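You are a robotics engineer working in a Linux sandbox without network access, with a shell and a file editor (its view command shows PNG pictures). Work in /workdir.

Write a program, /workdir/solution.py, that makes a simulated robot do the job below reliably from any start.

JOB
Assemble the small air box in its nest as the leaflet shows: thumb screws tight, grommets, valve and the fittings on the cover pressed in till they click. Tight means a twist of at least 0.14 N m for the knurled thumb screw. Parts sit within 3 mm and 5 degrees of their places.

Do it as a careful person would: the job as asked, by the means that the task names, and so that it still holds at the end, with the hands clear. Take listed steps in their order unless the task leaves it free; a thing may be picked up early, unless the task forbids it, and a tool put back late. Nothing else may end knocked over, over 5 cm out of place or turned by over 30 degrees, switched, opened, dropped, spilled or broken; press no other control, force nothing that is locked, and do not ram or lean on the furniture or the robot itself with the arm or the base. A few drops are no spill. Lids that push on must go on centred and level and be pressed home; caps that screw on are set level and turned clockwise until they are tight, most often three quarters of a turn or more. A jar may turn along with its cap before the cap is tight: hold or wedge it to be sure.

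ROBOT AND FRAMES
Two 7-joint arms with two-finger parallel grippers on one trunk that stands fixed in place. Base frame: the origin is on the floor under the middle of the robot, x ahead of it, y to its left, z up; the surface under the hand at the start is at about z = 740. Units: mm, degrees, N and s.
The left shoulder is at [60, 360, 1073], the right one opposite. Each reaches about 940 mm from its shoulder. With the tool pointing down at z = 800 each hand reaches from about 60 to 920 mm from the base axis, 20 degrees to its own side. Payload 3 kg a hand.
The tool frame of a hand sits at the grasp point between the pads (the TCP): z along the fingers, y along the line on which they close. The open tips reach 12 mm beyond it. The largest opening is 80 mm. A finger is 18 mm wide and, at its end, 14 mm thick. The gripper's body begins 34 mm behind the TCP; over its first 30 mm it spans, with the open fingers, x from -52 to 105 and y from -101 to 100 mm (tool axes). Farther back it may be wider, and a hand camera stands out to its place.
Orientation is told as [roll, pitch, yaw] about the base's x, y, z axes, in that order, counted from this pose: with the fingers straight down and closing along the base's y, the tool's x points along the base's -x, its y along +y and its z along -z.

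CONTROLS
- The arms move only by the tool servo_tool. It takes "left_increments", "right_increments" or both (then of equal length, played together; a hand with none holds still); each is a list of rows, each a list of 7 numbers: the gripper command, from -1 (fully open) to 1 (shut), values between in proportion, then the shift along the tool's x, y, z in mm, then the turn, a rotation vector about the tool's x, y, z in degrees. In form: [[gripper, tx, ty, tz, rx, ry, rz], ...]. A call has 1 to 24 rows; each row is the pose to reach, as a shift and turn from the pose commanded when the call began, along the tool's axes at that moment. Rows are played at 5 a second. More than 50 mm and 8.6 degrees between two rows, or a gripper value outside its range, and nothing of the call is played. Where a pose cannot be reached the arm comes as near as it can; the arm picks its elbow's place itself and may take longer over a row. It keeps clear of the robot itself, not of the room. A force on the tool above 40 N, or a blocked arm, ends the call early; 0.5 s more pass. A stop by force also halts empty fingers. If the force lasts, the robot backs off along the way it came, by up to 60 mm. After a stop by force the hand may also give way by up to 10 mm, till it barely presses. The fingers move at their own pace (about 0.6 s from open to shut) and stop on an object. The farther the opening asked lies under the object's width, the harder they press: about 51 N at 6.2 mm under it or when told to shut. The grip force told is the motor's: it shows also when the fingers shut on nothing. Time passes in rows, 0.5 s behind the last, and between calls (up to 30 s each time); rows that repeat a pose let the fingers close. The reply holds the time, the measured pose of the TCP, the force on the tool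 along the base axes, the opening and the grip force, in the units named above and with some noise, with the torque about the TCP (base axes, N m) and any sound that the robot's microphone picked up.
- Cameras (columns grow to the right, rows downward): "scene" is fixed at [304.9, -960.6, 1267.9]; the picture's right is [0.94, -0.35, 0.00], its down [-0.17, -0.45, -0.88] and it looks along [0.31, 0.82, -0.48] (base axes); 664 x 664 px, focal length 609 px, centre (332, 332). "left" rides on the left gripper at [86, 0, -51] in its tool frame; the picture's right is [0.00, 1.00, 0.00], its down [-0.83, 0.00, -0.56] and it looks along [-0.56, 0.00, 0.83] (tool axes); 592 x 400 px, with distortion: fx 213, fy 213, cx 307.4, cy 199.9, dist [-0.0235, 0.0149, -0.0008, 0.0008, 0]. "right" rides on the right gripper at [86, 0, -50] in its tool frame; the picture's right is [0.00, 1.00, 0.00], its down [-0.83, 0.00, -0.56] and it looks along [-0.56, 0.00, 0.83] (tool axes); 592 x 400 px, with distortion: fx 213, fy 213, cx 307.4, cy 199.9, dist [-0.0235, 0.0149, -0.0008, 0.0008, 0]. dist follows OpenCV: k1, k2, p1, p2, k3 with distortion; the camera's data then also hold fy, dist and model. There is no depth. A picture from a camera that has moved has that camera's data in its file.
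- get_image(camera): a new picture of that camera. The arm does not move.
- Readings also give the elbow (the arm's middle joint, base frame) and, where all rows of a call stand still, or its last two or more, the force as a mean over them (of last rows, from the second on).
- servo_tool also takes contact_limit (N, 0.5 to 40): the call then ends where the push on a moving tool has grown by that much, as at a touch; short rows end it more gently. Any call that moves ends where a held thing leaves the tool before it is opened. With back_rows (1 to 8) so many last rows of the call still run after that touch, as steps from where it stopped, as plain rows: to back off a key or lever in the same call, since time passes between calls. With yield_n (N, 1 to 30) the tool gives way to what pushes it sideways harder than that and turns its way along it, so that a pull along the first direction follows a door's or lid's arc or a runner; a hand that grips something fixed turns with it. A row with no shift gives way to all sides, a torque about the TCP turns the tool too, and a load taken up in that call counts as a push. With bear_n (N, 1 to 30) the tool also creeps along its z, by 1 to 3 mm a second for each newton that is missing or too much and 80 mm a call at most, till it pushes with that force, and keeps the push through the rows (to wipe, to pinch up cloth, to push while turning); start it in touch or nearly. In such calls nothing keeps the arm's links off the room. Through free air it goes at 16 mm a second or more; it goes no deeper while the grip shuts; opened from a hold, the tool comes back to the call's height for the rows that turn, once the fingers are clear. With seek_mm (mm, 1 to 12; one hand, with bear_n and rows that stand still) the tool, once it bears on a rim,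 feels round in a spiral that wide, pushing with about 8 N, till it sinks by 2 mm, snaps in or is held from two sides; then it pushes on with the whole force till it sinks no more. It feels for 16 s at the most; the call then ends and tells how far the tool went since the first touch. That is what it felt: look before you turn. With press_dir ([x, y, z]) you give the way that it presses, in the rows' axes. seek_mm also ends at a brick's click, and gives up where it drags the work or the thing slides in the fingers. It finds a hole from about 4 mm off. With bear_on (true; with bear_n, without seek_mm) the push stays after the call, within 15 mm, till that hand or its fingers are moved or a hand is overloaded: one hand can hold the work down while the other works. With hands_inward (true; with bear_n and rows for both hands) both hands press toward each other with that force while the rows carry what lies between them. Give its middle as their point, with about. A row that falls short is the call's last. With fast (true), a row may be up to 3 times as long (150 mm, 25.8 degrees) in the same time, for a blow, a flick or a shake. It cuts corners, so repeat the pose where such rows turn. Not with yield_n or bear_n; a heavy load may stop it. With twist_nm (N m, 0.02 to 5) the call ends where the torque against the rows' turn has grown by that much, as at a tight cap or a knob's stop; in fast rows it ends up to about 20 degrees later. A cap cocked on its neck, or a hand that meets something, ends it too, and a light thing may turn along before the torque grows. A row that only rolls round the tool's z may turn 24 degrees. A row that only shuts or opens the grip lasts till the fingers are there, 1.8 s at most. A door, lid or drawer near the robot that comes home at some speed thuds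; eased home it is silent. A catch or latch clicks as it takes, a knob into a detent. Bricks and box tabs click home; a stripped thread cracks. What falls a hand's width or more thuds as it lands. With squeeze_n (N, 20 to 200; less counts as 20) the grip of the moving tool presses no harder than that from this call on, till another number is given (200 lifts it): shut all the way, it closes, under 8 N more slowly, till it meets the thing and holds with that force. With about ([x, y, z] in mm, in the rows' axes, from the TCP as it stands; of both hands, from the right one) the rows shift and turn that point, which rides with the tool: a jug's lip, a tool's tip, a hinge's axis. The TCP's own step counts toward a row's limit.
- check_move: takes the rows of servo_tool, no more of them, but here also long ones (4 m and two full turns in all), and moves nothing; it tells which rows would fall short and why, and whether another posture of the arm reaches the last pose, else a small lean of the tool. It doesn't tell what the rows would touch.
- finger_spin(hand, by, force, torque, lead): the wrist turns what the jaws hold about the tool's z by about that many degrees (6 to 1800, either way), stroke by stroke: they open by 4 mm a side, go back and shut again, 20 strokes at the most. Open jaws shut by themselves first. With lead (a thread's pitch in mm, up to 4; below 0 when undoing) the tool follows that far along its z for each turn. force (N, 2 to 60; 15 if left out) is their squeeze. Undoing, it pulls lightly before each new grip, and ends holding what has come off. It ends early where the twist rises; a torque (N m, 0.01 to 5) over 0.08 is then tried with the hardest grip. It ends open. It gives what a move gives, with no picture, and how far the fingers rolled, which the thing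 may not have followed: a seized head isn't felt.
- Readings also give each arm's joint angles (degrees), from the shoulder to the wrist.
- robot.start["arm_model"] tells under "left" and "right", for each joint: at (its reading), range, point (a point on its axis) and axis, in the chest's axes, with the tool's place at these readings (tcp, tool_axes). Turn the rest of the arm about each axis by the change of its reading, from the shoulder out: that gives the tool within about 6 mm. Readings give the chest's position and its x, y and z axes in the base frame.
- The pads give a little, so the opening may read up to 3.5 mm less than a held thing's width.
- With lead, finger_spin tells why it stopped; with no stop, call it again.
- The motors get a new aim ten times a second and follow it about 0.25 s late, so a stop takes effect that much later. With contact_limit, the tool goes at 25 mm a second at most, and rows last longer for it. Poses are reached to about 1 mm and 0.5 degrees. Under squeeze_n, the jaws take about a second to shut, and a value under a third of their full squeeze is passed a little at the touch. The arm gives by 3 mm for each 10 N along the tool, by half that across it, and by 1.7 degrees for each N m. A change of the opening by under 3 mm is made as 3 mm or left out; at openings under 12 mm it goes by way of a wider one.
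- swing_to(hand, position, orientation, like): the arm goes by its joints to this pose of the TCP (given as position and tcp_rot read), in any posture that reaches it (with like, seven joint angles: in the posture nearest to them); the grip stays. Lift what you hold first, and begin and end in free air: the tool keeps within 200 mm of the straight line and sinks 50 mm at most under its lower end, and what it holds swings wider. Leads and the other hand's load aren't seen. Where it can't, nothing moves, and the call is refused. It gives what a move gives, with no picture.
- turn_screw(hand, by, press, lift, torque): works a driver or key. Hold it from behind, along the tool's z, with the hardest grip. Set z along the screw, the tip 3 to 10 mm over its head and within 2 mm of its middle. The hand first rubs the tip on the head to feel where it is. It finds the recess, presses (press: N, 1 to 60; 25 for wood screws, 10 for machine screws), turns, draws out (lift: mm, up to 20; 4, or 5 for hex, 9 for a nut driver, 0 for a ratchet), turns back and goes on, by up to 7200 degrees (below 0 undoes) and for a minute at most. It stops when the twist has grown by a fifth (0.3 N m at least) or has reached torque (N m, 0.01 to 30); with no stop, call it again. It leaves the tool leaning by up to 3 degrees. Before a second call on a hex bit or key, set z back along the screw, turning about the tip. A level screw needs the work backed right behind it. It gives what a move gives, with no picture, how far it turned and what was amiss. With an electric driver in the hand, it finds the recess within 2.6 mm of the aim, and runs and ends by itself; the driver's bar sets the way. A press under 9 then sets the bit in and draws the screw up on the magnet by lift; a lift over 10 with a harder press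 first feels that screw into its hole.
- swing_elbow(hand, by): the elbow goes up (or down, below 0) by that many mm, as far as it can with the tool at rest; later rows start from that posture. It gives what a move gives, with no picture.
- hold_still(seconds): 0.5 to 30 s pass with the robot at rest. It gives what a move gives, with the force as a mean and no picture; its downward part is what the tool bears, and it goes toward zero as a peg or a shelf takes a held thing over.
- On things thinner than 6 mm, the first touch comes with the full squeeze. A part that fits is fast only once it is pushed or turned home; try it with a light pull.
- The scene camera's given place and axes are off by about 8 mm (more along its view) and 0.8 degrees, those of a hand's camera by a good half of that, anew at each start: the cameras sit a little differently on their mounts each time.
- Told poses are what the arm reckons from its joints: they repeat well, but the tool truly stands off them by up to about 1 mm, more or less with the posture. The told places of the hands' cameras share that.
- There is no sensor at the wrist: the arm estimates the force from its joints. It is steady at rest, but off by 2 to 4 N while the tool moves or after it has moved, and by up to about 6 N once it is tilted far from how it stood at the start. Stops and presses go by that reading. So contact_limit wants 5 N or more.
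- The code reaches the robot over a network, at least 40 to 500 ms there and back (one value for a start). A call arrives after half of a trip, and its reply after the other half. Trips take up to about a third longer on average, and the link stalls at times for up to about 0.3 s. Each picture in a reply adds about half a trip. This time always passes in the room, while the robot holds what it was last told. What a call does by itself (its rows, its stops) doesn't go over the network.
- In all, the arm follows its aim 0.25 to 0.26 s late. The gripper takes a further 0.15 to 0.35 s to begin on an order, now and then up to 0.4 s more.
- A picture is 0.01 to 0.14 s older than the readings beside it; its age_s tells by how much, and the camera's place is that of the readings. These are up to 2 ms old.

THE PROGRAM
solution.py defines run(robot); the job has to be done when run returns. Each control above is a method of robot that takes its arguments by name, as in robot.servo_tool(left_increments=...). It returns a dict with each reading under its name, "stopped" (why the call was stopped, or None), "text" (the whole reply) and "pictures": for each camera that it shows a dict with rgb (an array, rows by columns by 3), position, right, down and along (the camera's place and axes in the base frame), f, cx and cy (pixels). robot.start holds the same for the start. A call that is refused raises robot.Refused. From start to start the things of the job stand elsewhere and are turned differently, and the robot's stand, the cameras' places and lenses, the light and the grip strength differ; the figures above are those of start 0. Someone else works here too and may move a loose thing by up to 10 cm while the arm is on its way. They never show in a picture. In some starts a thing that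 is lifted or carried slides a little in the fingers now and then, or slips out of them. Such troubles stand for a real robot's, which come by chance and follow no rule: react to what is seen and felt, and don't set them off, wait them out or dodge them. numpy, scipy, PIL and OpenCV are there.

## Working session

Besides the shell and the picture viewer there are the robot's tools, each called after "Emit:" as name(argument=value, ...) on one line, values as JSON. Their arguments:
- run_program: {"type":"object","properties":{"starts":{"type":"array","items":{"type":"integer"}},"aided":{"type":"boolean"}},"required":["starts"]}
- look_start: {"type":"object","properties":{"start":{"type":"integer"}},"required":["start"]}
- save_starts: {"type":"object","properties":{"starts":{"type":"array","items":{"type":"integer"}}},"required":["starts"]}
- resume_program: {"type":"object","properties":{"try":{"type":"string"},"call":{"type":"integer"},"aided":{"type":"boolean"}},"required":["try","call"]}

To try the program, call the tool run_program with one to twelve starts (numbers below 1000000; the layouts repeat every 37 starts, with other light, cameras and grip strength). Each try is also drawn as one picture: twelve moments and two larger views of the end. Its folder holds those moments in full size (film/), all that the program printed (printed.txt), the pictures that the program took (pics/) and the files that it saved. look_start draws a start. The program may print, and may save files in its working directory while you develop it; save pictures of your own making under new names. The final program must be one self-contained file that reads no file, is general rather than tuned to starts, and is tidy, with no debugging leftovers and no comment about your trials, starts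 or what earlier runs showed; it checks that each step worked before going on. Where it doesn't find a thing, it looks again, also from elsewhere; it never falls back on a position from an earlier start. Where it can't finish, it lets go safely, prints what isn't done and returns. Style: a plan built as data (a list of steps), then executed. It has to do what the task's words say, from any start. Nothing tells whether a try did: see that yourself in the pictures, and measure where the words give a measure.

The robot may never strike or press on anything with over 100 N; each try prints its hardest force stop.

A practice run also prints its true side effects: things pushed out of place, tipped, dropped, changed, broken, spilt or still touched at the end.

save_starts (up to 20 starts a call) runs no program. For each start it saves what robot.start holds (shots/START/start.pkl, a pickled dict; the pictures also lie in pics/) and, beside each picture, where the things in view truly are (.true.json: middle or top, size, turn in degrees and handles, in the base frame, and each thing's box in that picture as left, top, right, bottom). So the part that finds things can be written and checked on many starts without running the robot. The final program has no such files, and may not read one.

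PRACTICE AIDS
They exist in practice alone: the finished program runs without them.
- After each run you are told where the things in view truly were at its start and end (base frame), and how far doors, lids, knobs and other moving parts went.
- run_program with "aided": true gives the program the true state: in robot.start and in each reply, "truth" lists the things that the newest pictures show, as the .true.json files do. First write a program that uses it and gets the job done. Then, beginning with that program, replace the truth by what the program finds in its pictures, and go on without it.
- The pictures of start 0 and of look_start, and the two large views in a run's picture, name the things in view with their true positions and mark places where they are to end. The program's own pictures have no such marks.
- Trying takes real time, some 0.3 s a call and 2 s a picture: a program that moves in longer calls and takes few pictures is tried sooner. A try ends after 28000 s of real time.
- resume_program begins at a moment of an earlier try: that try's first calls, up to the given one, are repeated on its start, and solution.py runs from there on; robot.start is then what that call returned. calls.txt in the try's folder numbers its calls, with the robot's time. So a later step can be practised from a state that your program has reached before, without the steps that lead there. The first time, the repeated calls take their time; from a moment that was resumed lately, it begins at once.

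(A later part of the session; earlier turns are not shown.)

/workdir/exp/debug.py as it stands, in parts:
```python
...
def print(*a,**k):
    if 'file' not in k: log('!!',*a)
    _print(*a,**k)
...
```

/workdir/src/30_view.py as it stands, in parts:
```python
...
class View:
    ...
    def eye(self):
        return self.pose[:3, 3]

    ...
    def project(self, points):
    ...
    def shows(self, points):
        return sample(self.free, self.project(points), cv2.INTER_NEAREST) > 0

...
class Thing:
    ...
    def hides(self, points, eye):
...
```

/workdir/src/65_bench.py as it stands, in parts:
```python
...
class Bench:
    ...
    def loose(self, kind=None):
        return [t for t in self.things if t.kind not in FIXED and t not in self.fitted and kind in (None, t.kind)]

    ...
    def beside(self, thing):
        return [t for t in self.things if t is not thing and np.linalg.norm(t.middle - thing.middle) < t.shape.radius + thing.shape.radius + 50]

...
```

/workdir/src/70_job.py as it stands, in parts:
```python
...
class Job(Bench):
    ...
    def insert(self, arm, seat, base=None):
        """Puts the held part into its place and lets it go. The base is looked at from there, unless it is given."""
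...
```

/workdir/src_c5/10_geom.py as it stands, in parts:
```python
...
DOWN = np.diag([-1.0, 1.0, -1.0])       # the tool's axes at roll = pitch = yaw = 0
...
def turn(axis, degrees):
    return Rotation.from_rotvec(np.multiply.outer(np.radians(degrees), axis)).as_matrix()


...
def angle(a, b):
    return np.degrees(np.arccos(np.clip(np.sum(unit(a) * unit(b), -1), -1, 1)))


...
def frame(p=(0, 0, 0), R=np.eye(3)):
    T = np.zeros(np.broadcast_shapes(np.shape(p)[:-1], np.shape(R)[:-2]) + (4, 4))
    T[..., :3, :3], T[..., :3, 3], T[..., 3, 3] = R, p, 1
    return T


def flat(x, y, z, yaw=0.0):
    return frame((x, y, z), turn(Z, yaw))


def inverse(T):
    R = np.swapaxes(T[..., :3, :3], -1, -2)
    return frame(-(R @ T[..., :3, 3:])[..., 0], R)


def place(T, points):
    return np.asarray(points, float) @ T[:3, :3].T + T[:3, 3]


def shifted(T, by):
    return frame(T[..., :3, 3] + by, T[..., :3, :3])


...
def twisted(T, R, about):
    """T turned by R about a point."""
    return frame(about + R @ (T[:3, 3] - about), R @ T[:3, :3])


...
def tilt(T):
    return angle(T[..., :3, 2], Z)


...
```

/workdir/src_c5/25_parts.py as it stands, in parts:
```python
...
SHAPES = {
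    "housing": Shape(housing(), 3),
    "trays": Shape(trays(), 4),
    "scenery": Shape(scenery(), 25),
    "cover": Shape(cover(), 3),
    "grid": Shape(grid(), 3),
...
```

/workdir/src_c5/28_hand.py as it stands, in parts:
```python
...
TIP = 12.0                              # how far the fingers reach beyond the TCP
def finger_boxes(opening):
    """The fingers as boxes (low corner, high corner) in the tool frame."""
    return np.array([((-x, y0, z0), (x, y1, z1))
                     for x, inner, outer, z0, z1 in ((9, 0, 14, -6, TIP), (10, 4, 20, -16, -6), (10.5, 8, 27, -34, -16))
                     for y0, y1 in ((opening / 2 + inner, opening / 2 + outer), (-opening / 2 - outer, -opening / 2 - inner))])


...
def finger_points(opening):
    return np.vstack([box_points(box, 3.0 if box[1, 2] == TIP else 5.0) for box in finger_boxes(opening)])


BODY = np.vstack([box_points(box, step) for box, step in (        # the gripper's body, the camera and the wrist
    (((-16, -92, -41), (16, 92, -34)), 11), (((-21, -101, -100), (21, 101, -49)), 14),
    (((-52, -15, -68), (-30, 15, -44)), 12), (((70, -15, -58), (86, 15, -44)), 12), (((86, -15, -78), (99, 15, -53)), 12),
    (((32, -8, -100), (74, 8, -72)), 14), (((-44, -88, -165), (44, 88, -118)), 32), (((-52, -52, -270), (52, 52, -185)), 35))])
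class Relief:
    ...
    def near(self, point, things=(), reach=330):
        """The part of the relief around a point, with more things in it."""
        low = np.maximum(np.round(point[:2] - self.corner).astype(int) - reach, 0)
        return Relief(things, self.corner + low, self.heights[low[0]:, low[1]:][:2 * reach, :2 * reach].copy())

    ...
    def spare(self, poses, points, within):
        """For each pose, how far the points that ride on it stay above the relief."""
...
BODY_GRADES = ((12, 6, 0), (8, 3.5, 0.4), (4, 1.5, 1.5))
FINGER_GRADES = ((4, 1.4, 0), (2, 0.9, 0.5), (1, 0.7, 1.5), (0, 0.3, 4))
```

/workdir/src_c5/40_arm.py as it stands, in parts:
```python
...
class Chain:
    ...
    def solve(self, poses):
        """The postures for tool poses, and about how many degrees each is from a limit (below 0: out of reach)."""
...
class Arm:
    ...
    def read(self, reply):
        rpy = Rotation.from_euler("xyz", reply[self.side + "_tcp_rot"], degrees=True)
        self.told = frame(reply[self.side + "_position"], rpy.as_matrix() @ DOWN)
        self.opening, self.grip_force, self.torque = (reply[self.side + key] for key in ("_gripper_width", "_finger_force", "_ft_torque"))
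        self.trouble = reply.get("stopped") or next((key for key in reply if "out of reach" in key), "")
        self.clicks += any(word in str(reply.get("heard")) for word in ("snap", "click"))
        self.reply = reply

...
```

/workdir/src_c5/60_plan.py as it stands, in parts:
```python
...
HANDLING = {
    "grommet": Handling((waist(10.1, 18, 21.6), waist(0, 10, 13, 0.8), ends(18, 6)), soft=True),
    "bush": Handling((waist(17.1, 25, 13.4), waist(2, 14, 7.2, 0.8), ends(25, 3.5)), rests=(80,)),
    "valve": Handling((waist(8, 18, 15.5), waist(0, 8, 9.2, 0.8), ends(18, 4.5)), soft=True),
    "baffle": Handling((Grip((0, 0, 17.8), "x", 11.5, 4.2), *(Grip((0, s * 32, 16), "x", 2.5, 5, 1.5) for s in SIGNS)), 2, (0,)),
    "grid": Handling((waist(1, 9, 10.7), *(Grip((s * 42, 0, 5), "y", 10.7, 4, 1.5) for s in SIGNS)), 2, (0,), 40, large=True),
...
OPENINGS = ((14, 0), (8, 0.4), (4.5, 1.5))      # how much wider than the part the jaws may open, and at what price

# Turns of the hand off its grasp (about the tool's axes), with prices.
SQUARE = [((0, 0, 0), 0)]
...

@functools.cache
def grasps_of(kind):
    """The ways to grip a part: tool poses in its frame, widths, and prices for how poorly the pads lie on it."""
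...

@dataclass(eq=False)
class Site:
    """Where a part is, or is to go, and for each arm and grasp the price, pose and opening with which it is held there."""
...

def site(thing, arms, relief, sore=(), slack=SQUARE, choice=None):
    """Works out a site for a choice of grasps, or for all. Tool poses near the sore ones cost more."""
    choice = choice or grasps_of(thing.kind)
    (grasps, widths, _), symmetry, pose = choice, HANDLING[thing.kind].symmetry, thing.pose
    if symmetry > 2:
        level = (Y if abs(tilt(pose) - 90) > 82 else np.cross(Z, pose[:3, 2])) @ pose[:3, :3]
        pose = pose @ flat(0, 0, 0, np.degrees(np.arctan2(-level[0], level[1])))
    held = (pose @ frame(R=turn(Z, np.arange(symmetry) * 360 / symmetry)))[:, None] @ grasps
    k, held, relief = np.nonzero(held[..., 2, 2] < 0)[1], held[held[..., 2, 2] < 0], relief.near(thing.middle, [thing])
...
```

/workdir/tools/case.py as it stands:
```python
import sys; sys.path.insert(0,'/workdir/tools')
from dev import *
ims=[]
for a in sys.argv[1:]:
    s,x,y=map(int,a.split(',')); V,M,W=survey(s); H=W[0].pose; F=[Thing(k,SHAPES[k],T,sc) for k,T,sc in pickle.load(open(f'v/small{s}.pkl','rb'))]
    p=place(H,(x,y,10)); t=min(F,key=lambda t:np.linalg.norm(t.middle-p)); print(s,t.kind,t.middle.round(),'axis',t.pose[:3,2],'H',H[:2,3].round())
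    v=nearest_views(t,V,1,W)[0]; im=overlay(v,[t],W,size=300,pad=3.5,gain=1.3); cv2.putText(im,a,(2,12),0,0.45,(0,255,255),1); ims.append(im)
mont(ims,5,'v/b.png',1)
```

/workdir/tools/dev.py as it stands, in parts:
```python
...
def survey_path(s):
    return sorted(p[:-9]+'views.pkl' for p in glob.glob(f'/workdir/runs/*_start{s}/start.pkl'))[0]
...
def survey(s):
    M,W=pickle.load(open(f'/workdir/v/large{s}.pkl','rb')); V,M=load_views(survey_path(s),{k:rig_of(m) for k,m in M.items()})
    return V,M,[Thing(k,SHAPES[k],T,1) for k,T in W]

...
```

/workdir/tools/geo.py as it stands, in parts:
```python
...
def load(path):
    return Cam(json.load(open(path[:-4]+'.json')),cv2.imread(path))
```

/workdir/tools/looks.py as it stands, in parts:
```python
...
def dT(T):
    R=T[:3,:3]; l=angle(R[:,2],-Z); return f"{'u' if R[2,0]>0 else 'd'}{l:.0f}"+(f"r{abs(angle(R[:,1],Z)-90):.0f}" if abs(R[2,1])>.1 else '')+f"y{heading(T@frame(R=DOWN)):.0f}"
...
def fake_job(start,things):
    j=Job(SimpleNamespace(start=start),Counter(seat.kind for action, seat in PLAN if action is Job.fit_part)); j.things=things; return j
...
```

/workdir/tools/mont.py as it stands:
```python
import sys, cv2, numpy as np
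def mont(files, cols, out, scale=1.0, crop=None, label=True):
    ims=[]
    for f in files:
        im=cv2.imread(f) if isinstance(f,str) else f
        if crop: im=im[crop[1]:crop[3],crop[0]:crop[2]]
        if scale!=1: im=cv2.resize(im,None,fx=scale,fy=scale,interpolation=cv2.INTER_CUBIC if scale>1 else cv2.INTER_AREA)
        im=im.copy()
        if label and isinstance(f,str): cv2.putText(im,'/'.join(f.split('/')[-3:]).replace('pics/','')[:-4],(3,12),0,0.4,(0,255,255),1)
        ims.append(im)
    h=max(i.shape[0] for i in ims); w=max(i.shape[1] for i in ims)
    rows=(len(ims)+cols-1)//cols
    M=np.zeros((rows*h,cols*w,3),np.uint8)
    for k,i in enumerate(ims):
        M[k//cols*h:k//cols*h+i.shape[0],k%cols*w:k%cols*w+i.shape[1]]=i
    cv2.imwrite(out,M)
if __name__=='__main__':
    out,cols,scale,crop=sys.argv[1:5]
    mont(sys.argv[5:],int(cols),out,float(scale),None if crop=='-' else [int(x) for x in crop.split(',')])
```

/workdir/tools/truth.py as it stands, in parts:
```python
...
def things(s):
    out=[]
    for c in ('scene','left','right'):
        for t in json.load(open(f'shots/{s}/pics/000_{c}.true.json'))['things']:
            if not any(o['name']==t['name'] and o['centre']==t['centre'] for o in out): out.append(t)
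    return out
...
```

```bash
cd /workdir && python3 - <<'EOF'
def sub(f,a,b,n=1):
    s=open(f).read(); assert s.count(a)>=1,(f,a); open(f,'w').write(s.replace(a,b) if n==0 else s.replace(a,b,n))
f='src/60_plan.py'
s=open(f).read()
a=s.index("# Turns of the hand off its grasp"); b=s.index("@functools.cache\ndef grasps_of")
s=s[:a]+s[b:]
a=s.index("def site(thing"); b=s.index("@dataclass(eq=False)\nclass Move")
s=s[:a]+'''def stance_prices(tools, room, sore):
    """For each arm, the price of tool poses: for leaning, for being near its limits, and for having failed before."""
    lean, roll = angle(tools[:, :3, 2], -Z), angle(tools[:, :3, 1], Z) - 90
    failed = sum(np.all(abs(tools - tool)[:, :3] < (0.3, 0.3, 0.3, 20), (1, 2)) for tool in sore)
    return np.where(room > 0, 0.6 * (lean / 45) ** 2 + (roll / 22) ** 2 + 3 * failed + 1.5 * (1 - room / 15).clip(0) ** 2, np.inf)


def site(thing, arms, relief, sore=(), choice=None, slack=((0, 0),)):
    """Works out a site for a choice of grasps, or for all. Slack lists how far the hand may lean off a grasp, with prices."""
    choice = choice or grasps_of(thing.kind)
    (grasps, widths, _), symmetry, pose = choice, HANDLING[thing.kind].symmetry, thing.pose
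    if symmetry > 2:
        level = (Y if abs(tilt(pose) - 90) > 82 else np.cross(Z, pose[:3, 2])) @ pose[:3, :3]
        pose = pose @ flat(0, 0, 0, np.degrees(np.arctan2(-level[0], level[1])))
    held = (pose @ frame(R=turn(Z, np.arange(symmetry) * 360 / symmetry)))[:, None] @ grasps
    k, held, relief = np.nonzero(held[..., 2, 2] < 0)[1], held[held[..., 2, 2] < 0], relief.near(thing.middle, [thing])
    found = Site(thing, choice, np.full((len(arms), len(grasps)), np.inf), np.zeros((len(arms), len(grasps), 4, 4)),
                 np.zeros((len(arms), len(grasps))))
    for off, price in slack:
        tools = held @ twisted(np.eye(4), turn(Y, off), 8 * Z)
        i = np.flatnonzero((angle(tools[:, :3, 2], -Z) < 84) & (abs(angle(tools[:, :3, 1], Z) - 90) < 40))
        i = i[relief.spare(tools[i], BODY[::11], 0) > 0]
        room = np.array([arm.chain.solve(tools[i])[1] for arm in arms])
        i, room = i[room.max(0) > 0], room[:, room.max(0) > 0]
        tools, fingers, openings = tools[i], np.full(len(i), np.inf), np.zeros(len(i))
        body = price + relief.crowding(tools, BODY, BODY_GRADES)
        for width, (wider, extra) in itertools.product(set(widths), OPENINGS):
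            j, opening = np.flatnonzero((widths[k[i]] == width) & (body < np.inf) & (fingers > extra)), max(width + wider, 12)
            tried = extra + relief.crowding(tools[j], finger_points(opening), FINGER_GRADES)
            j, tried = j[tried < fingers[j]], tried[tried < fingers[j]]
            fingers[j], openings[j] = tried, opening
        for a, prices in enumerate(body + fingers + stance_prices(tools, room, sore)):
            j = np.argsort(prices)
            j = j[np.unique(k[i][j], return_index=True)[1]]
            j = j[prices[j] < found.prices[a, k[i][j]]]
            found.prices[a, k[i][j]], found.tools[a, k[i][j]], found.openings[a, k[i][j]] = prices[j], tools[j], openings[j]
    return found


def pad_contacts(points):
    """For sets of points in the tool frame: their least and greatest y between the pads, and a price for a poor hold."""
    x, y, z = np.moveaxis(points, -1, 0)
    inside, reach, centres, slopes = np.minimum(9 - abs(x), np.minimum(TIP - z, z + 6)), [], [], 0
    for sign in (-1, 1):
        outer, pad, core = (np.where(inside > margin, sign * y, -99) for margin in (-1.2, 0, 1.8))
        weights = np.exp((pad - pad.max(1, keepdims=True)) / 0.6)
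        reach.append(sign * pad.max(1))
        centres.append(np.c_[np.sum(weights * x, 1), np.sum(weights * z, 1)] / weights.sum(1, keepdims=True))
        slopes += ((outer.max(1) - core.max(1)) / 3) ** 2       # a pad's edge bears on a sloping face
    askew = np.linalg.norm(centres[1] - centres[0], axis=1) / np.maximum(reach[1] - reach[0], 1)
    return *reach, np.minimum(5 * slopes + 5 * askew ** 2, 60) + 0.5 * (5 - reach[1] + reach[0]).clip(0, 9)


def pinch(thing, arms, bare, sore, random):
    """A site for a part in a tight spot, with one hold: the best that a random search over the hand's poses finds."""
    def crowding(relief, poses, points, grades):
        prices = relief.crowding(poses, points, grades)
        prices[prices == np.inf] = 14 - relief.spare(poses[prices == np.inf], points[::3], grades[-1][0]).clip(-30, 0) / 2
        return prices

    def jaws(relief, tools, openings, grades):
        return np.max([crowding(relief, shifted(T, openings[:, None] / 2 * T[:, :3, 1]), finger, grades)
                       for T in (tools, tools @ flat(0, 0, 0, 180))], 0)

    def rate(genes):
        """A gene: yaw, lean and roll, a point near the fingertips, how far off centre the part is, and the play."""
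        R = turn(Z, genes[:, 0]) @ turn(Y, genes[:, 1]) @ turn(X, genes[:, 2]) @ DOWN
        tcp = genes[:, 3:6] - 8 * R[:, :, 2]
        low, high, hold = pad_contacts((skin - tcp[:, None].astype("f4")) @ R.astype("f4"))
        tools = frame(tcp + ((low + high) / 2 + genes[:, 6])[:, None] * R[:, :, 1], R)
        widths, play = (high - low).clip(0), genes[:, 7].clip(3, 14)
        openings = (widths + play + 2 * abs(genes[:, 6])).clip(12, 80)
        prices = hold + 0.3 * abs(genes[:, 6]) + 1.5 * ((14 - play) / 9.5) ** 3 + crowding(relief, tools, BODY, BODY_GRADES) \\
            + jaws(relief, tools, openings, FINGER_GRADES) + 0.5 * jaws(bare, tools, widths, FINGER_GRADES[2:])
        room = np.array([arm.chain.solve(tools)[1] for arm in arms])
        return prices + stance_prices(tools, room.clip(0.01), sore) + (room <= 0) * (14 - room / 5), tools, widths, openings

    skin, finger = thing.skin.astype("f4"), finger_points(0)[finger_points(0)[:, 1] >= 0]
    bare, relief = bare.near(thing.middle), bare.near(thing.middle, [thing])
    genes = np.c_[random.uniform((0, -45, -35), (360, 70, 35), (3000, 3)), random.choice(skin, 3000), np.tile((0, 6), (3000, 1))]
    prices = np.concatenate([rate(batch)[0].min(0) for batch in np.split(genes, 6)])
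    for count in np.geomspace(250, 8, 24).astype(int):      # each of the best goes on to the best of its offspring
        genes, prices = genes[np.argsort(prices)[:count]], np.sort(prices)[:count]
        scales = random.choice((0.25, 0.6, 1.5), (500 // count, count, 1)) * (8, 6, 5, 1.8, 1.8, 1.8, 0.5, 2)
        brood = genes + scales * random.normal(size=scales.shape)
        tried = np.vstack([prices, rate(brood.reshape(-1, 8))[0].min(0).reshape(-1, count)])
        genes, prices = np.vstack([genes[None], brood])[tried.argmin(0), np.arange(count)], tried.min(0)
    best = genes[[np.argmin(prices)]]
    prices, tools, widths, openings = rate(best)
    grasps = inverse(thing.pose) @ tools @ frame(-best[0, 6] * Y)
    return Site(thing, (grasps, widths, np.zeros(1)), np.where(prices < 14, prices, np.inf),
                np.array([tools] * len(arms)), np.array([openings] * len(arms)))


'''+s[b:]
open(f,'w').write(s)
EOF
cat > tools/pin.py <<'EOF'
import sys; sys.path.insert(0,'/workdir/tools')
from looks import *
def world(s):
    W=[Thing(k,SHAPES[k],T,1) for k,T in pickle.load(open(f'/workdir/v/large{s}.pkl','rb'))[1]]; W.append(Thing('scenery',SHAPES['scenery'],W[0].pose)); W+=[Thing(k,SHAPES[k],T,sc) for k,T,sc in pickle.load(open(f'/workdir/v/small{s}.pkl','rb'))]
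    return fake_job(pickle.load(open(survey_path(s)[:-9]+'start.pkl','rb')),W)
if __name__=='__main__':
  for a in sys.argv[1:]:
    s,x,y=map(int,a.split(',')); j=world(s); p=place(j.things[0].pose,(x,y,10)); t=min(j.loose(),key=lambda t:np.linalg.norm(t.middle-p)); out=[]
    st=site(t,j.arms,j.relief()); t0=time.process_time()
    for seed in range(2):
        r=pinch(t,j.arms,j.relief(t),[],np.random.default_rng(seed)); T=r.tools[0,0]
        h=pad_contacts(place(inverse(T),t.skin)[None])[2][0]
        out.append(f'{r.prices.min():.1f} (hold {h:.1f}) {dT(T)} w{r.grasps[1][0]:.0f}/{r.openings[0,0]:.0f}')
    print(a,t.kind,'t%.0f'%tilt(t.pose),'std %.1f'%(st.prices+st.grasps[2]).min(),out,'%.1fs'%((time.process_time()-t0)/2),flush=True)
EOF
export OMP_NUM_THREADS=1 OPENBLAS_NUM_THREADS=1
python3 tools/pin.py 0,37,105 31,75,101 16,-96,107 7,-156,184 21,-155,192 3,269,294 6,242,266 & python3 tools/pin.py 36,242,329 1,297,328 16,271,315 9,-100,227 20,156,205 7,155,141 7,-46,84; wait
```

```text
0,37,105 screw t90 std inf ['1.0 (hold 0.1) u17y-1 w45/56', '1.1 (hold 0.2) u17y0 w44/57'] 0.7s
36,242,329 screw t90 std inf ['1.7 (hold 0.2) d34y68 w45/58', '1.7 (hold 0.1) d35r6y70 w45/57'] 0.7s
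31,75,101 screw t90 std 3.2 ['0.9 (hold 0.0) u17y-1 w44/57', '0.9 (hold 0.0) u20y-1 w44/58'] 0.7s
1,297,328 screw t75 std inf ['0.9 (hold 0.1) d17y37 w23/37', '1.0 (hold 0.1) d22y32 w24/36'] 0.7s
16,-96,107 screw t75 std inf ['2.1 (hold 0.2) d14y-174 w31/43', '2.1 (hold 0.3) u14y6 w31/44'] 0.7s
7,-156,184 screw t90 std inf ['0.8 (hold 0.0) u5y-105 w11/23', '0.9 (hold 0.0) u6y-106 w11/24'] 0.7s
16,271,315 baffle t0 std inf ['3.5 (hold 0.0) u46y-147 w76/80', '3.8 (hold 0.1) u42y-136 w76/80'] 1.3s
21,-155,192 screw t75 std inf ['1.4 (hold 0.4) u15r9y-106 w12/25', '1.7 (hold 0.6) u12r10y-107 w13/26'] 0.8s
9,-100,227 bush t90 std inf ['5.3 (hold 4.5) d4y16 w0/13', '5.3 (hold 4.5) d5y10 w0/14'] 0.4s
3,269,294 screw t75 std inf ['2.0 (hold 0.1) u45y-144 w31/45', '1.9 (hold 0.1) u45y-145 w31/45'] 0.7s
20,156,205 sensor t0 std inf ['0.8 (hold 0.0) u2y-0 w18/32', '0.8 (hold 0.0) d3y1 w18/32'] 0.9s
6,242,266 screw t75 std inf ['1.4 (hold 0.4) d23y37 w11/26', '1.4 (hold 0.4) d25y38 w11/26'] 0.7s
7,155,141 valve t162 std 7.1 ['0.9 (hold 0.2) u3y88 w10/23', '1.0 (hold 0.1) u12y83 w10/22'] 0.5s
7,-46,84 grommet t164 std 4.0 ['1.4 (hold 0.0) u17r7y-26 w13/27', '1.3 (hold 0.0) d13y156 w13/25'] 0.6s
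```

```bash
cd /workdir && sed -i 's/+ 0.5 \* (5 - reach\[1\] + reach\[0\]).clip(0, 9)/+ 3 * (6.5 - reach[1] + reach[0]).clip(0, 9)/' src/60_plan.py && cat > tools/pinv.py <<'EOF'
from pin import *
def draw(j,t,T,w,o,label):
    ims=[]; k=2.6
    for ax in ((1,2),(1,0)):
        im=np.full((150,300,3),255,'u1'); f=lambda p:(int(150+k*p[ax[0]]),int((95 if ax[1]==2 else 75)+k*p[ax[1]]))
        for ot in j.beside(t):
            q=place(inverse(T),ot.skin); q=q[(abs(q[:,0])<11) if ax[1]==2 else (q[:,2]<13)&(q[:,2]>-16)]
            for p in q[np.linalg.norm(q,axis=1)<75]: cv2.circle(im,f(p),1,(255,170,100),-1)
        q=place(inverse(T),t.skin); ins=(abs(q[:,0])<9)&(q[:,2]<12)&(q[:,2]>-6)
        for p in q[~ins]: cv2.circle(im,f(p),1,(170,170,170),-1)
        for p in q[ins]: cv2.circle(im,f(p),1,(0,0,220),-1)
        for b in finger_boxes(o)[:6 if ax[1]==2 else 2]: cv2.rectangle(im,f(b[0]),f(b[1]),(0,120,0),1)
        ims.append(im)
    im=np.vstack(ims); cv2.putText(im,label,(2,12),0,0.42,(0,0,0),1); cv2.rectangle(im,(0,0),(299,299),(0,0,0)); return im
if __name__=='__main__':
  ims=[]
  for a in sys.argv[1:]:
    s,x,y=map(int,a.split(',')); j=world(s); p=place(j.things[0].pose,(x,y,10)); t=min(j.loose(),key=lambda t:np.linalg.norm(t.middle-p))
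    r=pinch(t,j.arms,j.relief(t),[],np.random.default_rng(0)); T=r.tools[0,0]
    ims.append(draw(j,t,T,r.grasps[1][0],r.openings[0,0],f'{a} {t.kind} {r.prices.min():.1f} {dT(T)} w{r.grasps[1][0]:.0f}'))
  mont(ims,5,'/workdir/v/b.png',1)
EOF
export OMP_NUM_THREADS=1 OPENBLAS_NUM_THREADS=1; cd tools; python3 pinv.py 0,37,105 31,75,101 16,-96,107 7,-156,184 21,-155,192 3,269,294 6,242,266 36,242,329 1,297,328 16,271,315 9,-100,227 20,156,205 7,155,141 7,-46,84
```

```text
(no output)
```

View /workdir/v/b.png

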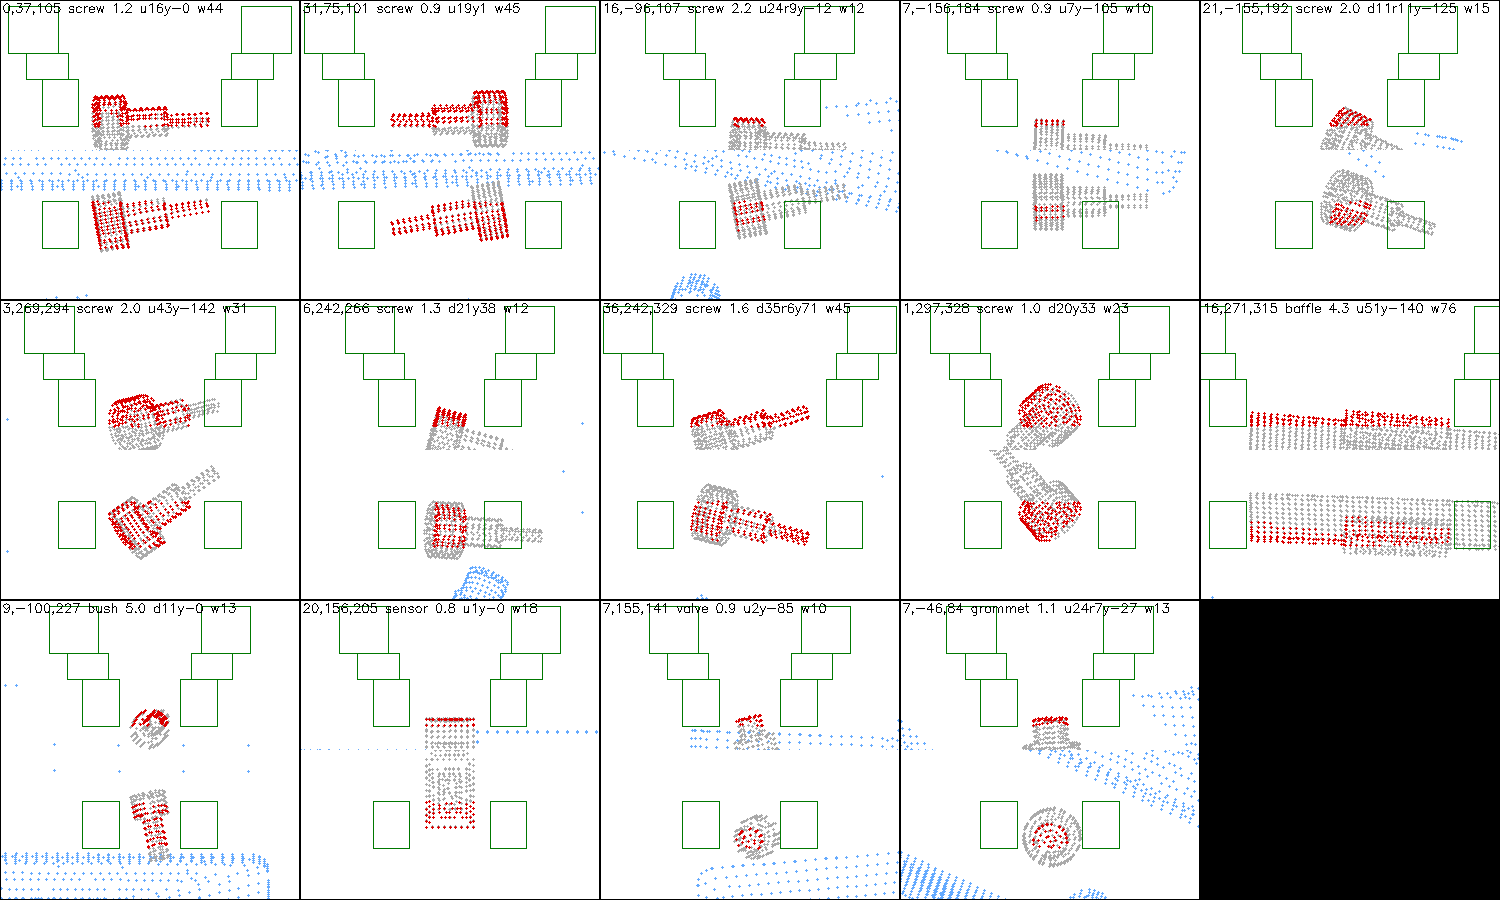

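```bash
cd /workdir && python3 - <<'EOF'
f='src/60_plan.py'
s=open(f).read()
a=s.index("def pad_contacts"); b=s.index("def pinch(")
s=s[:a]+'''def pad_contacts(points):
    """For sets of points in the tool frame: their least and greatest y between the pads, and a price for a poor hold."""
    x, y, z = np.moveaxis(points, -1, 0)
    inside, ends, centres, price = np.minimum(9 - abs(x), np.minimum(TIP - z, z + 6)), [], [], 0
    for sign in (-1, 1):
        outer, pad, core = (np.where(inside > margin, sign * y, -99) for margin in (-1.2, 0, 1.8))
        weights = np.exp((pad - pad.max(1, keepdims=True)) / 0.6)
        ends.append(sign * pad.max(1))
        centres.append(np.c_[np.sum(weights * x, 1), np.sum(weights * z, 1)] / weights.sum(1, keepdims=True))
        slope, depth = (outer.max(1) - core.max(1)) / 3, np.max(inside * (weights > 0.25), 1)
        price += 4 * slope ** 2 + 0.1 * (6.5 - depth).clip(0) ** 2
    width = ends[1] - ends[0]
    askew = np.linalg.norm(centres[1] - centres[0], axis=1) / np.maximum(width, 1)
    return *ends, np.minimum(price + 5 * askew ** 2, 60) + 3 * (6.5 - width).clip(0, 9)


'''+s[b:]
open(f,'w').write(s)
EOF
export OMP_NUM_THREADS=1 OPENBLAS_NUM_THREADS=1; cd tools; python3 pinv.py 0,37,105 31,75,101 16,-96,107 7,-156,184 21,-155,192 3,269,294 6,242,266 36,242,329 1,297,328 16,271,315 9,-100,227 20,156,205 7,155,141 7,-46,84; cp ../v/b.png ../v/c.png; cd ..; python3 tools/case.py 0,37,105 31,75,101 16,-96,107 7,-156,184 21,-155,192 16,271,315 9,-100,227 20,156,205 7,155,141 7,-46,84
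```

```text
0 screw [714. -86. 751.] axis [-0.18 -0.98  0.  ] H [610. -49.]
31 screw [ 711. -126.  751.] axis [0.16 0.99 0.  ] H [610. -51.]
16 screw [717. 197. 748.] axis [-0.3  -0.92  0.26] H [610. 101.]
7 screw [744. 105. 751.] axis [-0.96  0.27  0.  ] H [560. -51.]
21 screw [752. 153. 748.] axis [-0.92  0.31  0.26] H [560.  -1.]
16 baffle [ 925. -171.  751.] axis [-0.  0.  1.] H [610. 101.]
9 bush [785.  50. 746.] axis [ 0.98 -0.19  0.  ] H [559. -51.]
20 sensor [ 764. -155.  752.] axis [-0. -0.  1.] H [558.   1.]
7 valve [ 701. -206.  749.] axis [ 0.29 -0.09 -0.95] H [560. -51.]
7 grommet [644.  -4. 753.] axis [-0.28  0.05 -0.96] H [560. -51.]
```

View /workdir/v/c.png

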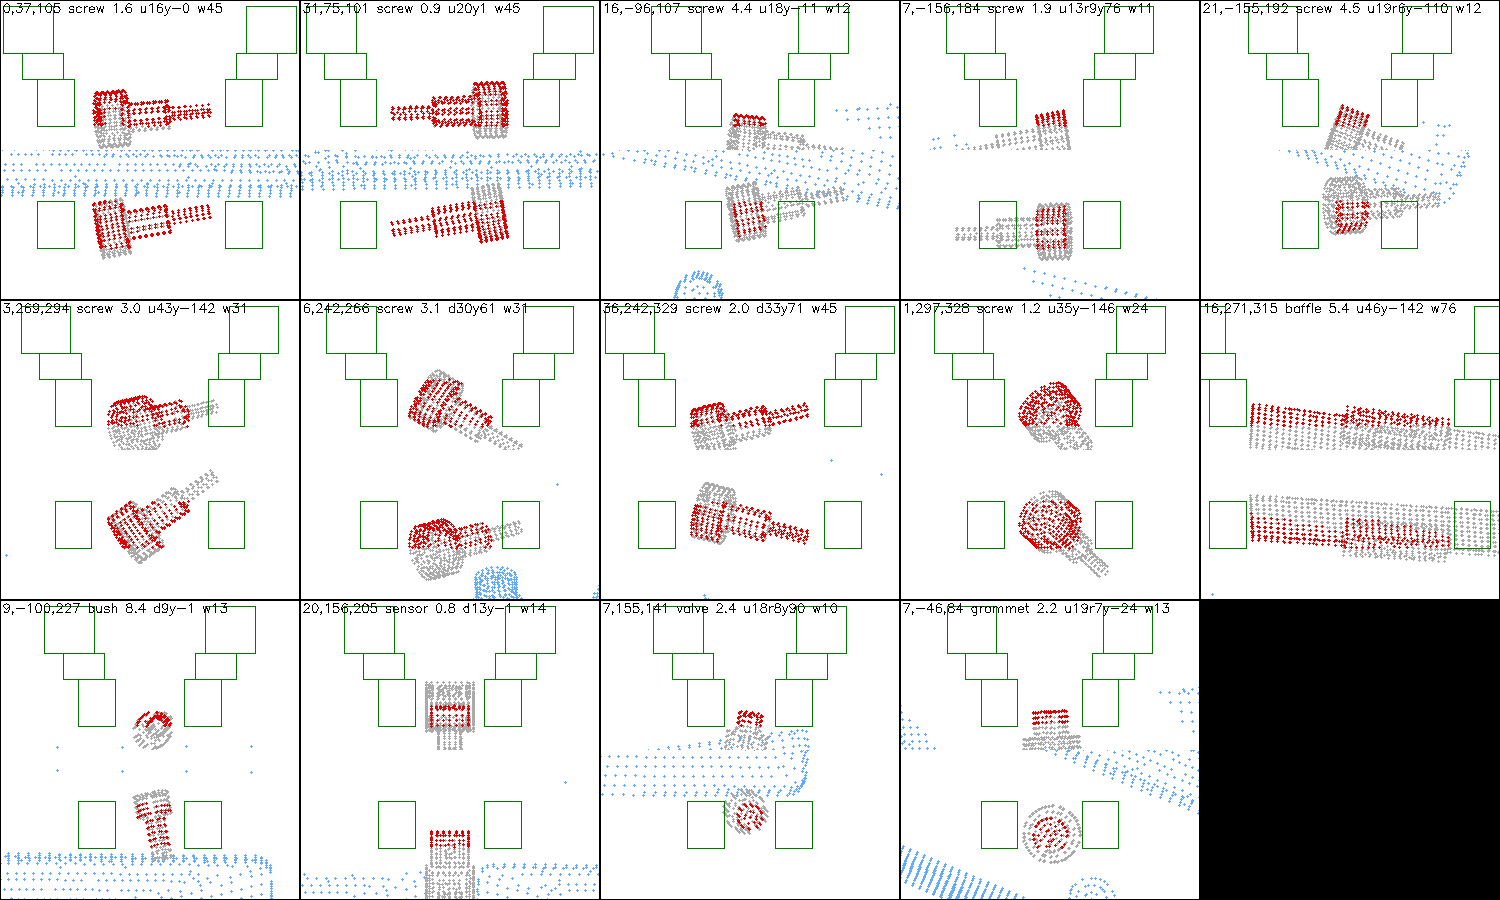

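View /workdir/v/b.png

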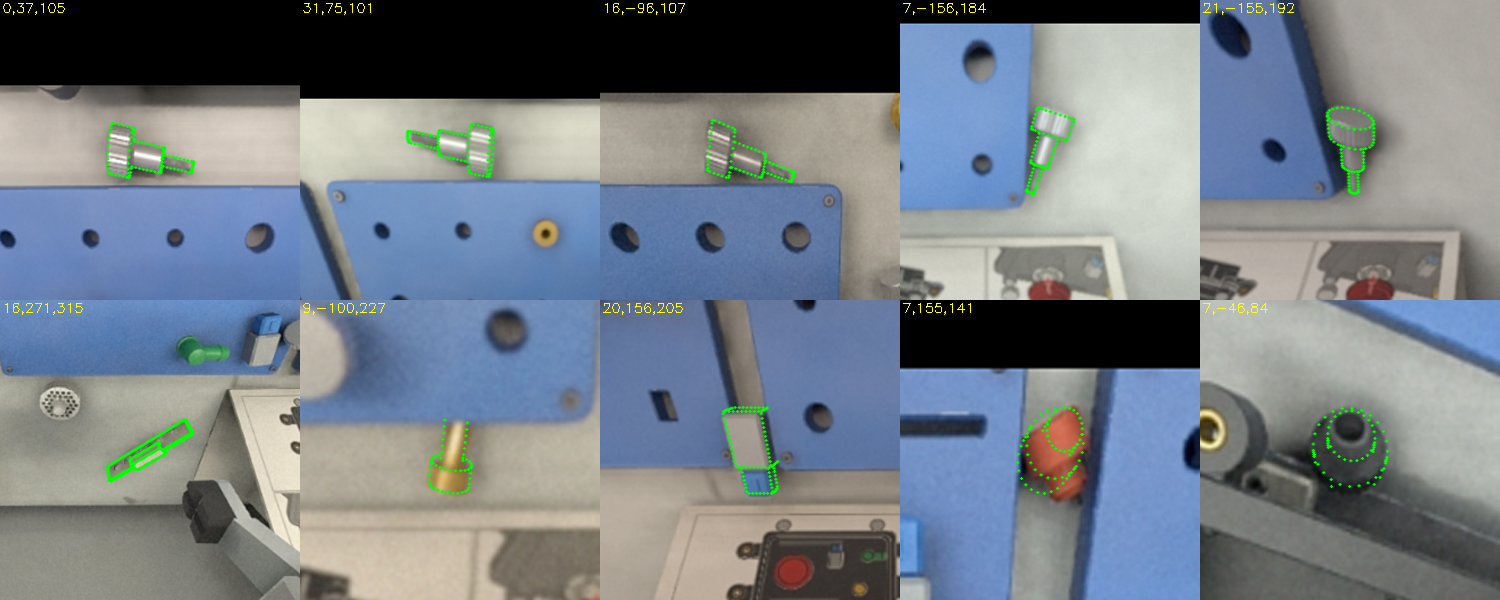

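```bash
cd /workdir && export OMP_NUM_THREADS=1 OPENBLAS_NUM_THREADS=1 && cat > /tmp/a.py <<'EOF'
import sys; sys.path.insert(0,'/workdir/tools')
from dev import *
V,M,W=survey(9); H=W[0].pose
def ortho(v,c,z,half=40,k=4):
    xs=np.arange(-half,half,1/k); P=np.stack([*np.meshgrid(c[0]+xs,c[1]-xs),np.full((len(xs),)*2,z)],-1)
    im=cv2.remap((255*(v.rgb[...,::-1]/255.)**0.7).astype('u1'),v.project(place(H,P.reshape(-1,3))).reshape(len(xs),-1,2).astype('f4'),None,cv2.INTER_CUBIC)
    for d in range(-half,half,10):
        i=int((d+half)*k); cv2.line(im,(i,0),(i,6),(0,255,255)); cv2.line(im,(0,i),(6,i),(0,255,255)); cv2.putText(im,str(c[0]+d),(i,16),0,.3,(0,255,255)); cv2.putText(im,str(c[1]-d),(8,i+3),0,.3,(0,255,255))
    cv2.putText(im,f'z{z} eye{place(inverse(H),v.eye).round()}',(30,310),0,.4,(0,255,255)); return im
ims=[]
for c,z in (((-100,230),0),((-55,-65),15),((55,-65),15),((-95,0),15)):
    p=place(H,(*c,z)); vs=[v for v in V if v.shows(p[None])[0] and not W[0].hides((p+[0,0,6])[None],v.eye)[0]]
    vs=sorted(vs,key=lambda v:np.linalg.norm(v.eye-p))[:4]
    ims+=[ortho(v,c,z) for v in vs]+[np.zeros((320,320,3),'u1')]*(4-len(vs))
mont(ims,4,'/workdir/v/b.png',1)
EOF
python3 /tmp/a.py
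```

```text
(no output)
```

View /workdir/v/b.png

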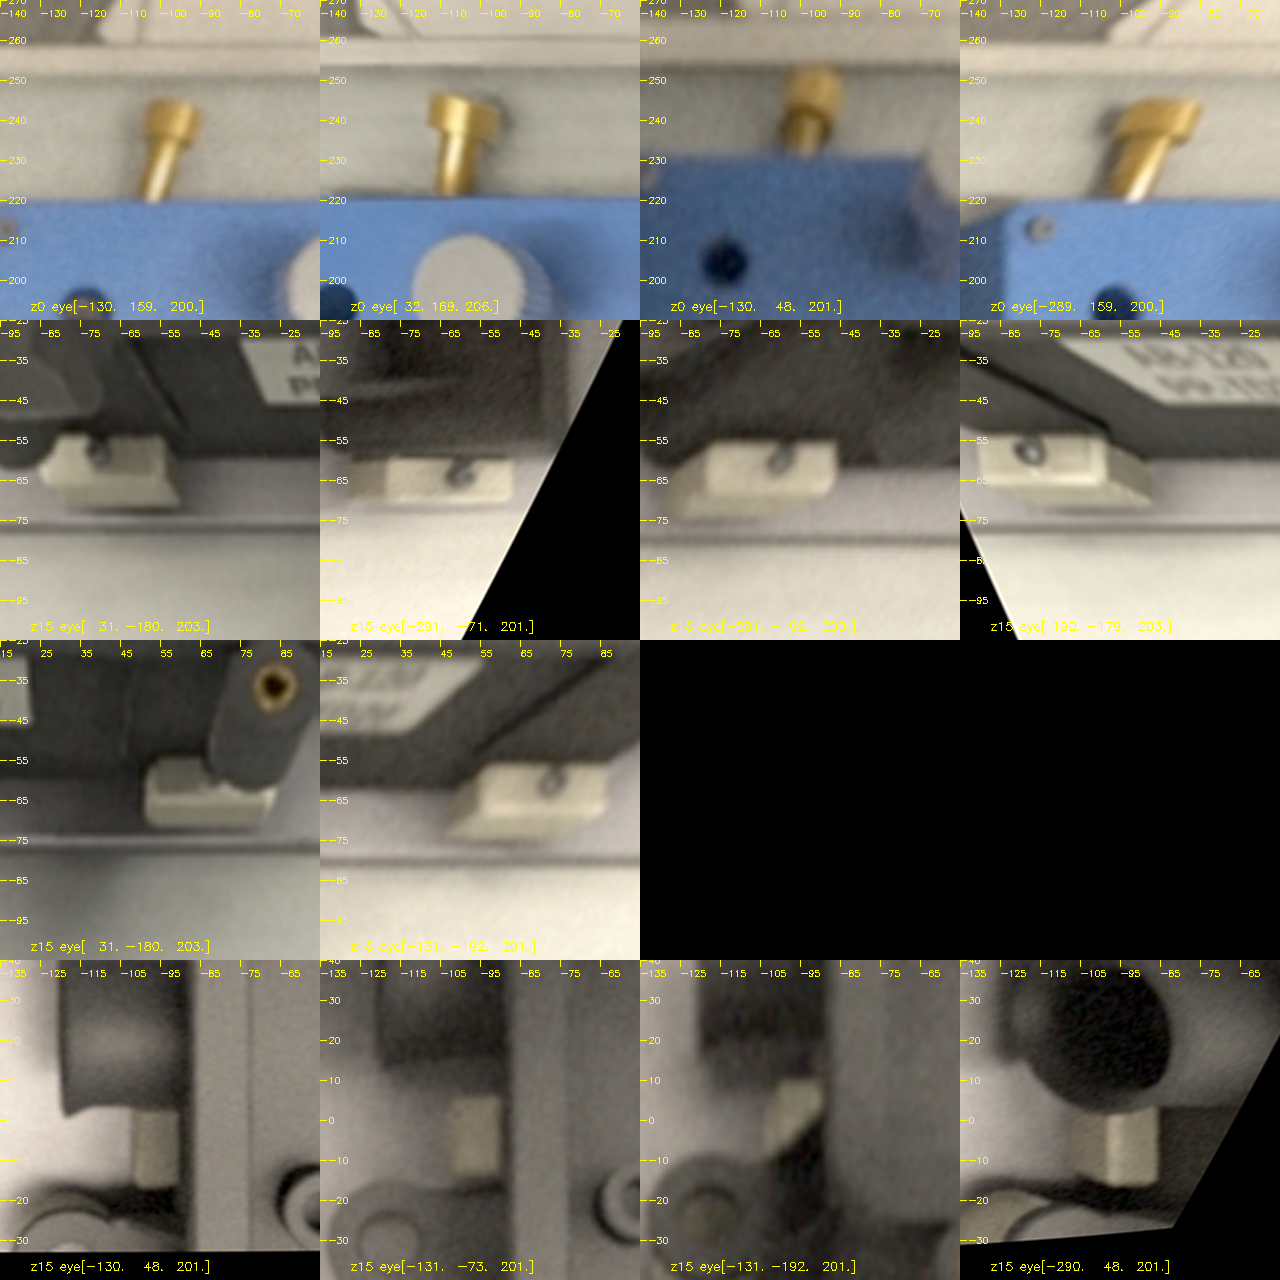

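```bash
cd /workdir && export OMP_NUM_THREADS=1 OPENBLAS_NUM_THREADS=1 && cat > /tmp/a.py <<'EOF'
import sys; sys.path.insert(0,'/workdir/tools')
from dev import *
ims=[]
for s in (9,0,16,3):
    V,M,W=survey(s); H=W[0].pose
    L=H@frame((0,251,0),turn(X,60))
    C=np.array([(-210,0,0),(210,0,0),(210,297,0),(-210,297,0)])
    for c in ((-210,30,0),(210,30,0),(210,200,0)):
        p=place(L,c); vs=sorted([v for v in V if v.shows(p[None])[0] and (p-v.eye)@v.pose[:3,2]>30],key=lambda v:np.linalg.norm(v.eye-p))
        if not vs: ims.append(np.zeros((280,414,3),'u1')); continue
        v=vs[0]; im=np.ascontiguousarray(v.rgb[...,::-1])
        for a,b in zip(C,np.roll(C,1,0)):
            P=place(L,a+(b-a)*np.linspace(0,1,30)[:,None]); P=P[(P-v.eye)@v.pose[:3,2]>30]
            for q in v.project(P): cv2.circle(im,tuple(np.round(q).astype(int)),2,(0,255,0),-1)
        ims.append(cv2.resize(im,None,fx=.7,fy=.7,interpolation=cv2.INTER_AREA))
mont(ims,3,'/workdir/v/b.png',1)
import json
for s in (0,9,16):
    for f in glob.glob(f'/workdir/shots/{s}/pics/*scene*.true.json'):
        d=json.load(open(f)); d=d['things'] if isinstance(d,dict) else d
        print([x for x in d if 'leaf' in x['name']])
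EOF
python3 /tmp/a.py
```

```text
[]
[]
[]
```

View /workdir/v/b.png

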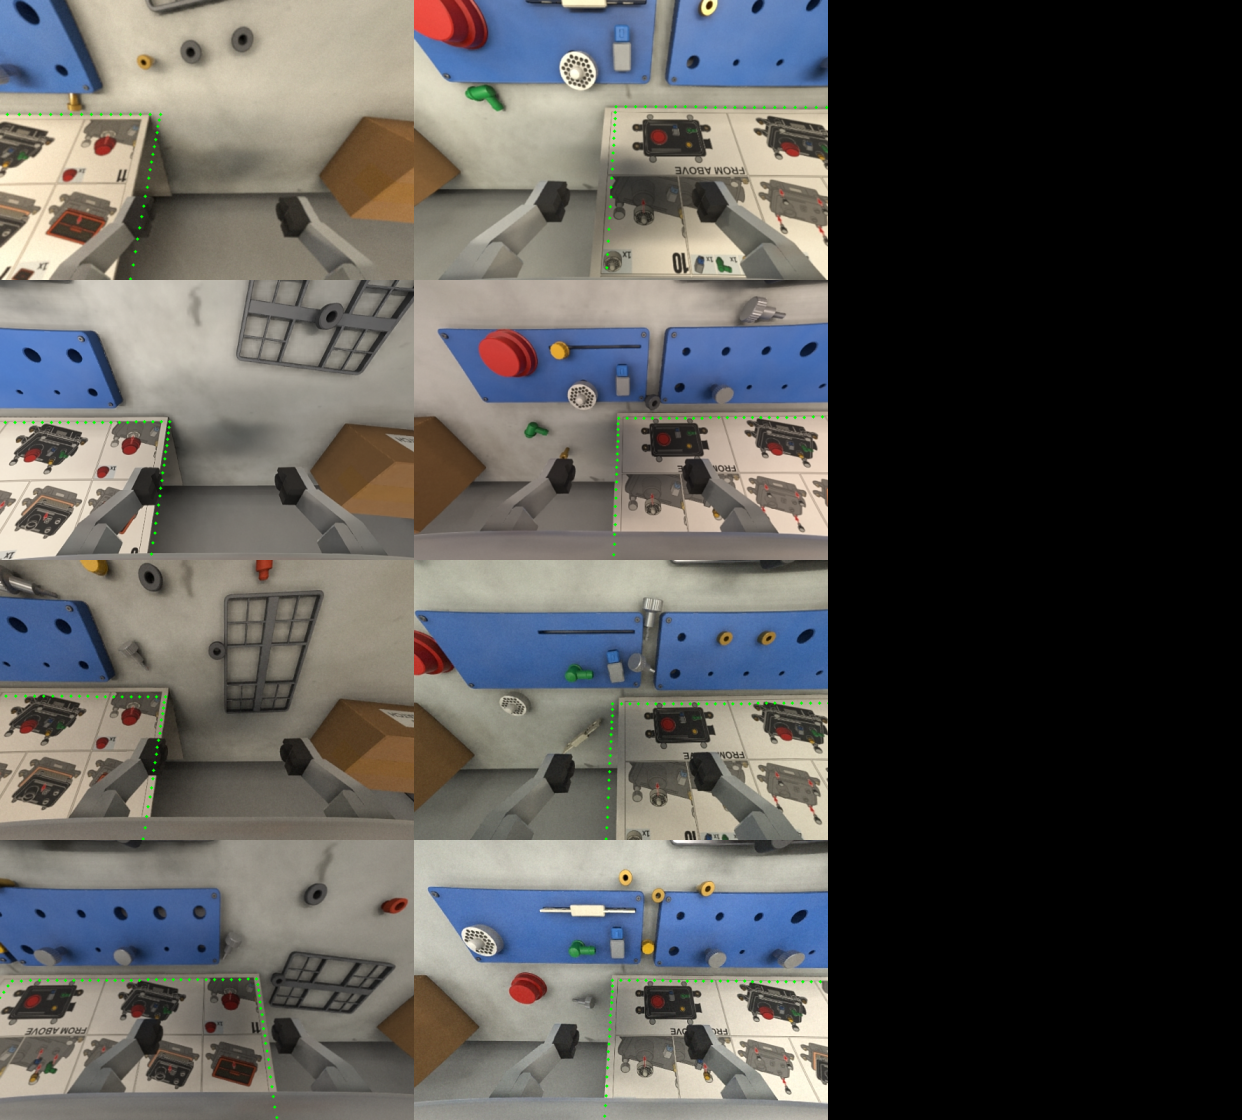

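```bash
cd /workdir && export OMP_NUM_THREADS=1 OPENBLAS_NUM_THREADS=1 && cat > /tmp/a.py <<'EOF'
import sys; sys.path.insert(0,'/workdir/tools')
from dev import *
ims=[]
for s,o in ((0,(0,237.3,5.3)),):
    V,M,W=survey(s); H=W[0].pose
    L=H@frame(o,turn(X,60))
    for c in ((-150,60,0),(0,60,0),(150,60,0),(0,200,0)):
        p=place(L,c); v=sorted([v for v in V if v.shows(p[None])[0] and (p-v.eye)@v.pose[:3,2]>30],key=lambda v:np.linalg.norm(v.eye-p))[0]
        k=1.5; xs=np.arange(-230,230,1/k); ys=np.arange(310,-20,-1/k); P=np.stack([*np.meshgrid(xs,ys),np.zeros((len(ys),len(xs)))],-1)
        im=cv2.remap(v.rgb[...,::-1].copy(),v.project(place(L,P.reshape(-1,3))).reshape(len(ys),-1,2).astype('f4'),None,cv2.INTER_CUBIC)
        for x in range(-210,211,30): i=int((x+230)*k); cv2.line(im,(i,im.shape[0]-8),(i,im.shape[0]),(0,0,255)); cv2.putText(im,str(x),(i-10,im.shape[0]-10),0,.3,(0,0,255))
        for y in range(0,301,30): i=int((310-y)*k); cv2.line(im,(0,i),(8,i),(0,0,255)); cv2.putText(im,str(y),(9,i+3),0,.3,(0,0,255))
        ims.append(im)
mont(ims,2,'/workdir/v/b.png',1)
EOF
python3 /tmp/a.py
```

```text
Traceback (most recent call last):
  File "/tmp/a.py", line 8, in <module>
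    p=place(L,c); v=sorted([v for v in V if v.shows(p[None])[0] and (p-v.eye)@v.pose[:3,2]>30],key=lambda v:np.linalg.norm(v.eye-p))[0]
                    ~~~~~~~~~~~~~~~~~~~~~~~~~~~~~~~~~~~~~~~~~~~~~~~~~~~~~~~~~~~~~~~~~~~~~~~~~~~~~~~~~~~~~~~~~~~~~~~~~~~~~~~~~~~~~~~~^^^
IndexError: list index out of range
```

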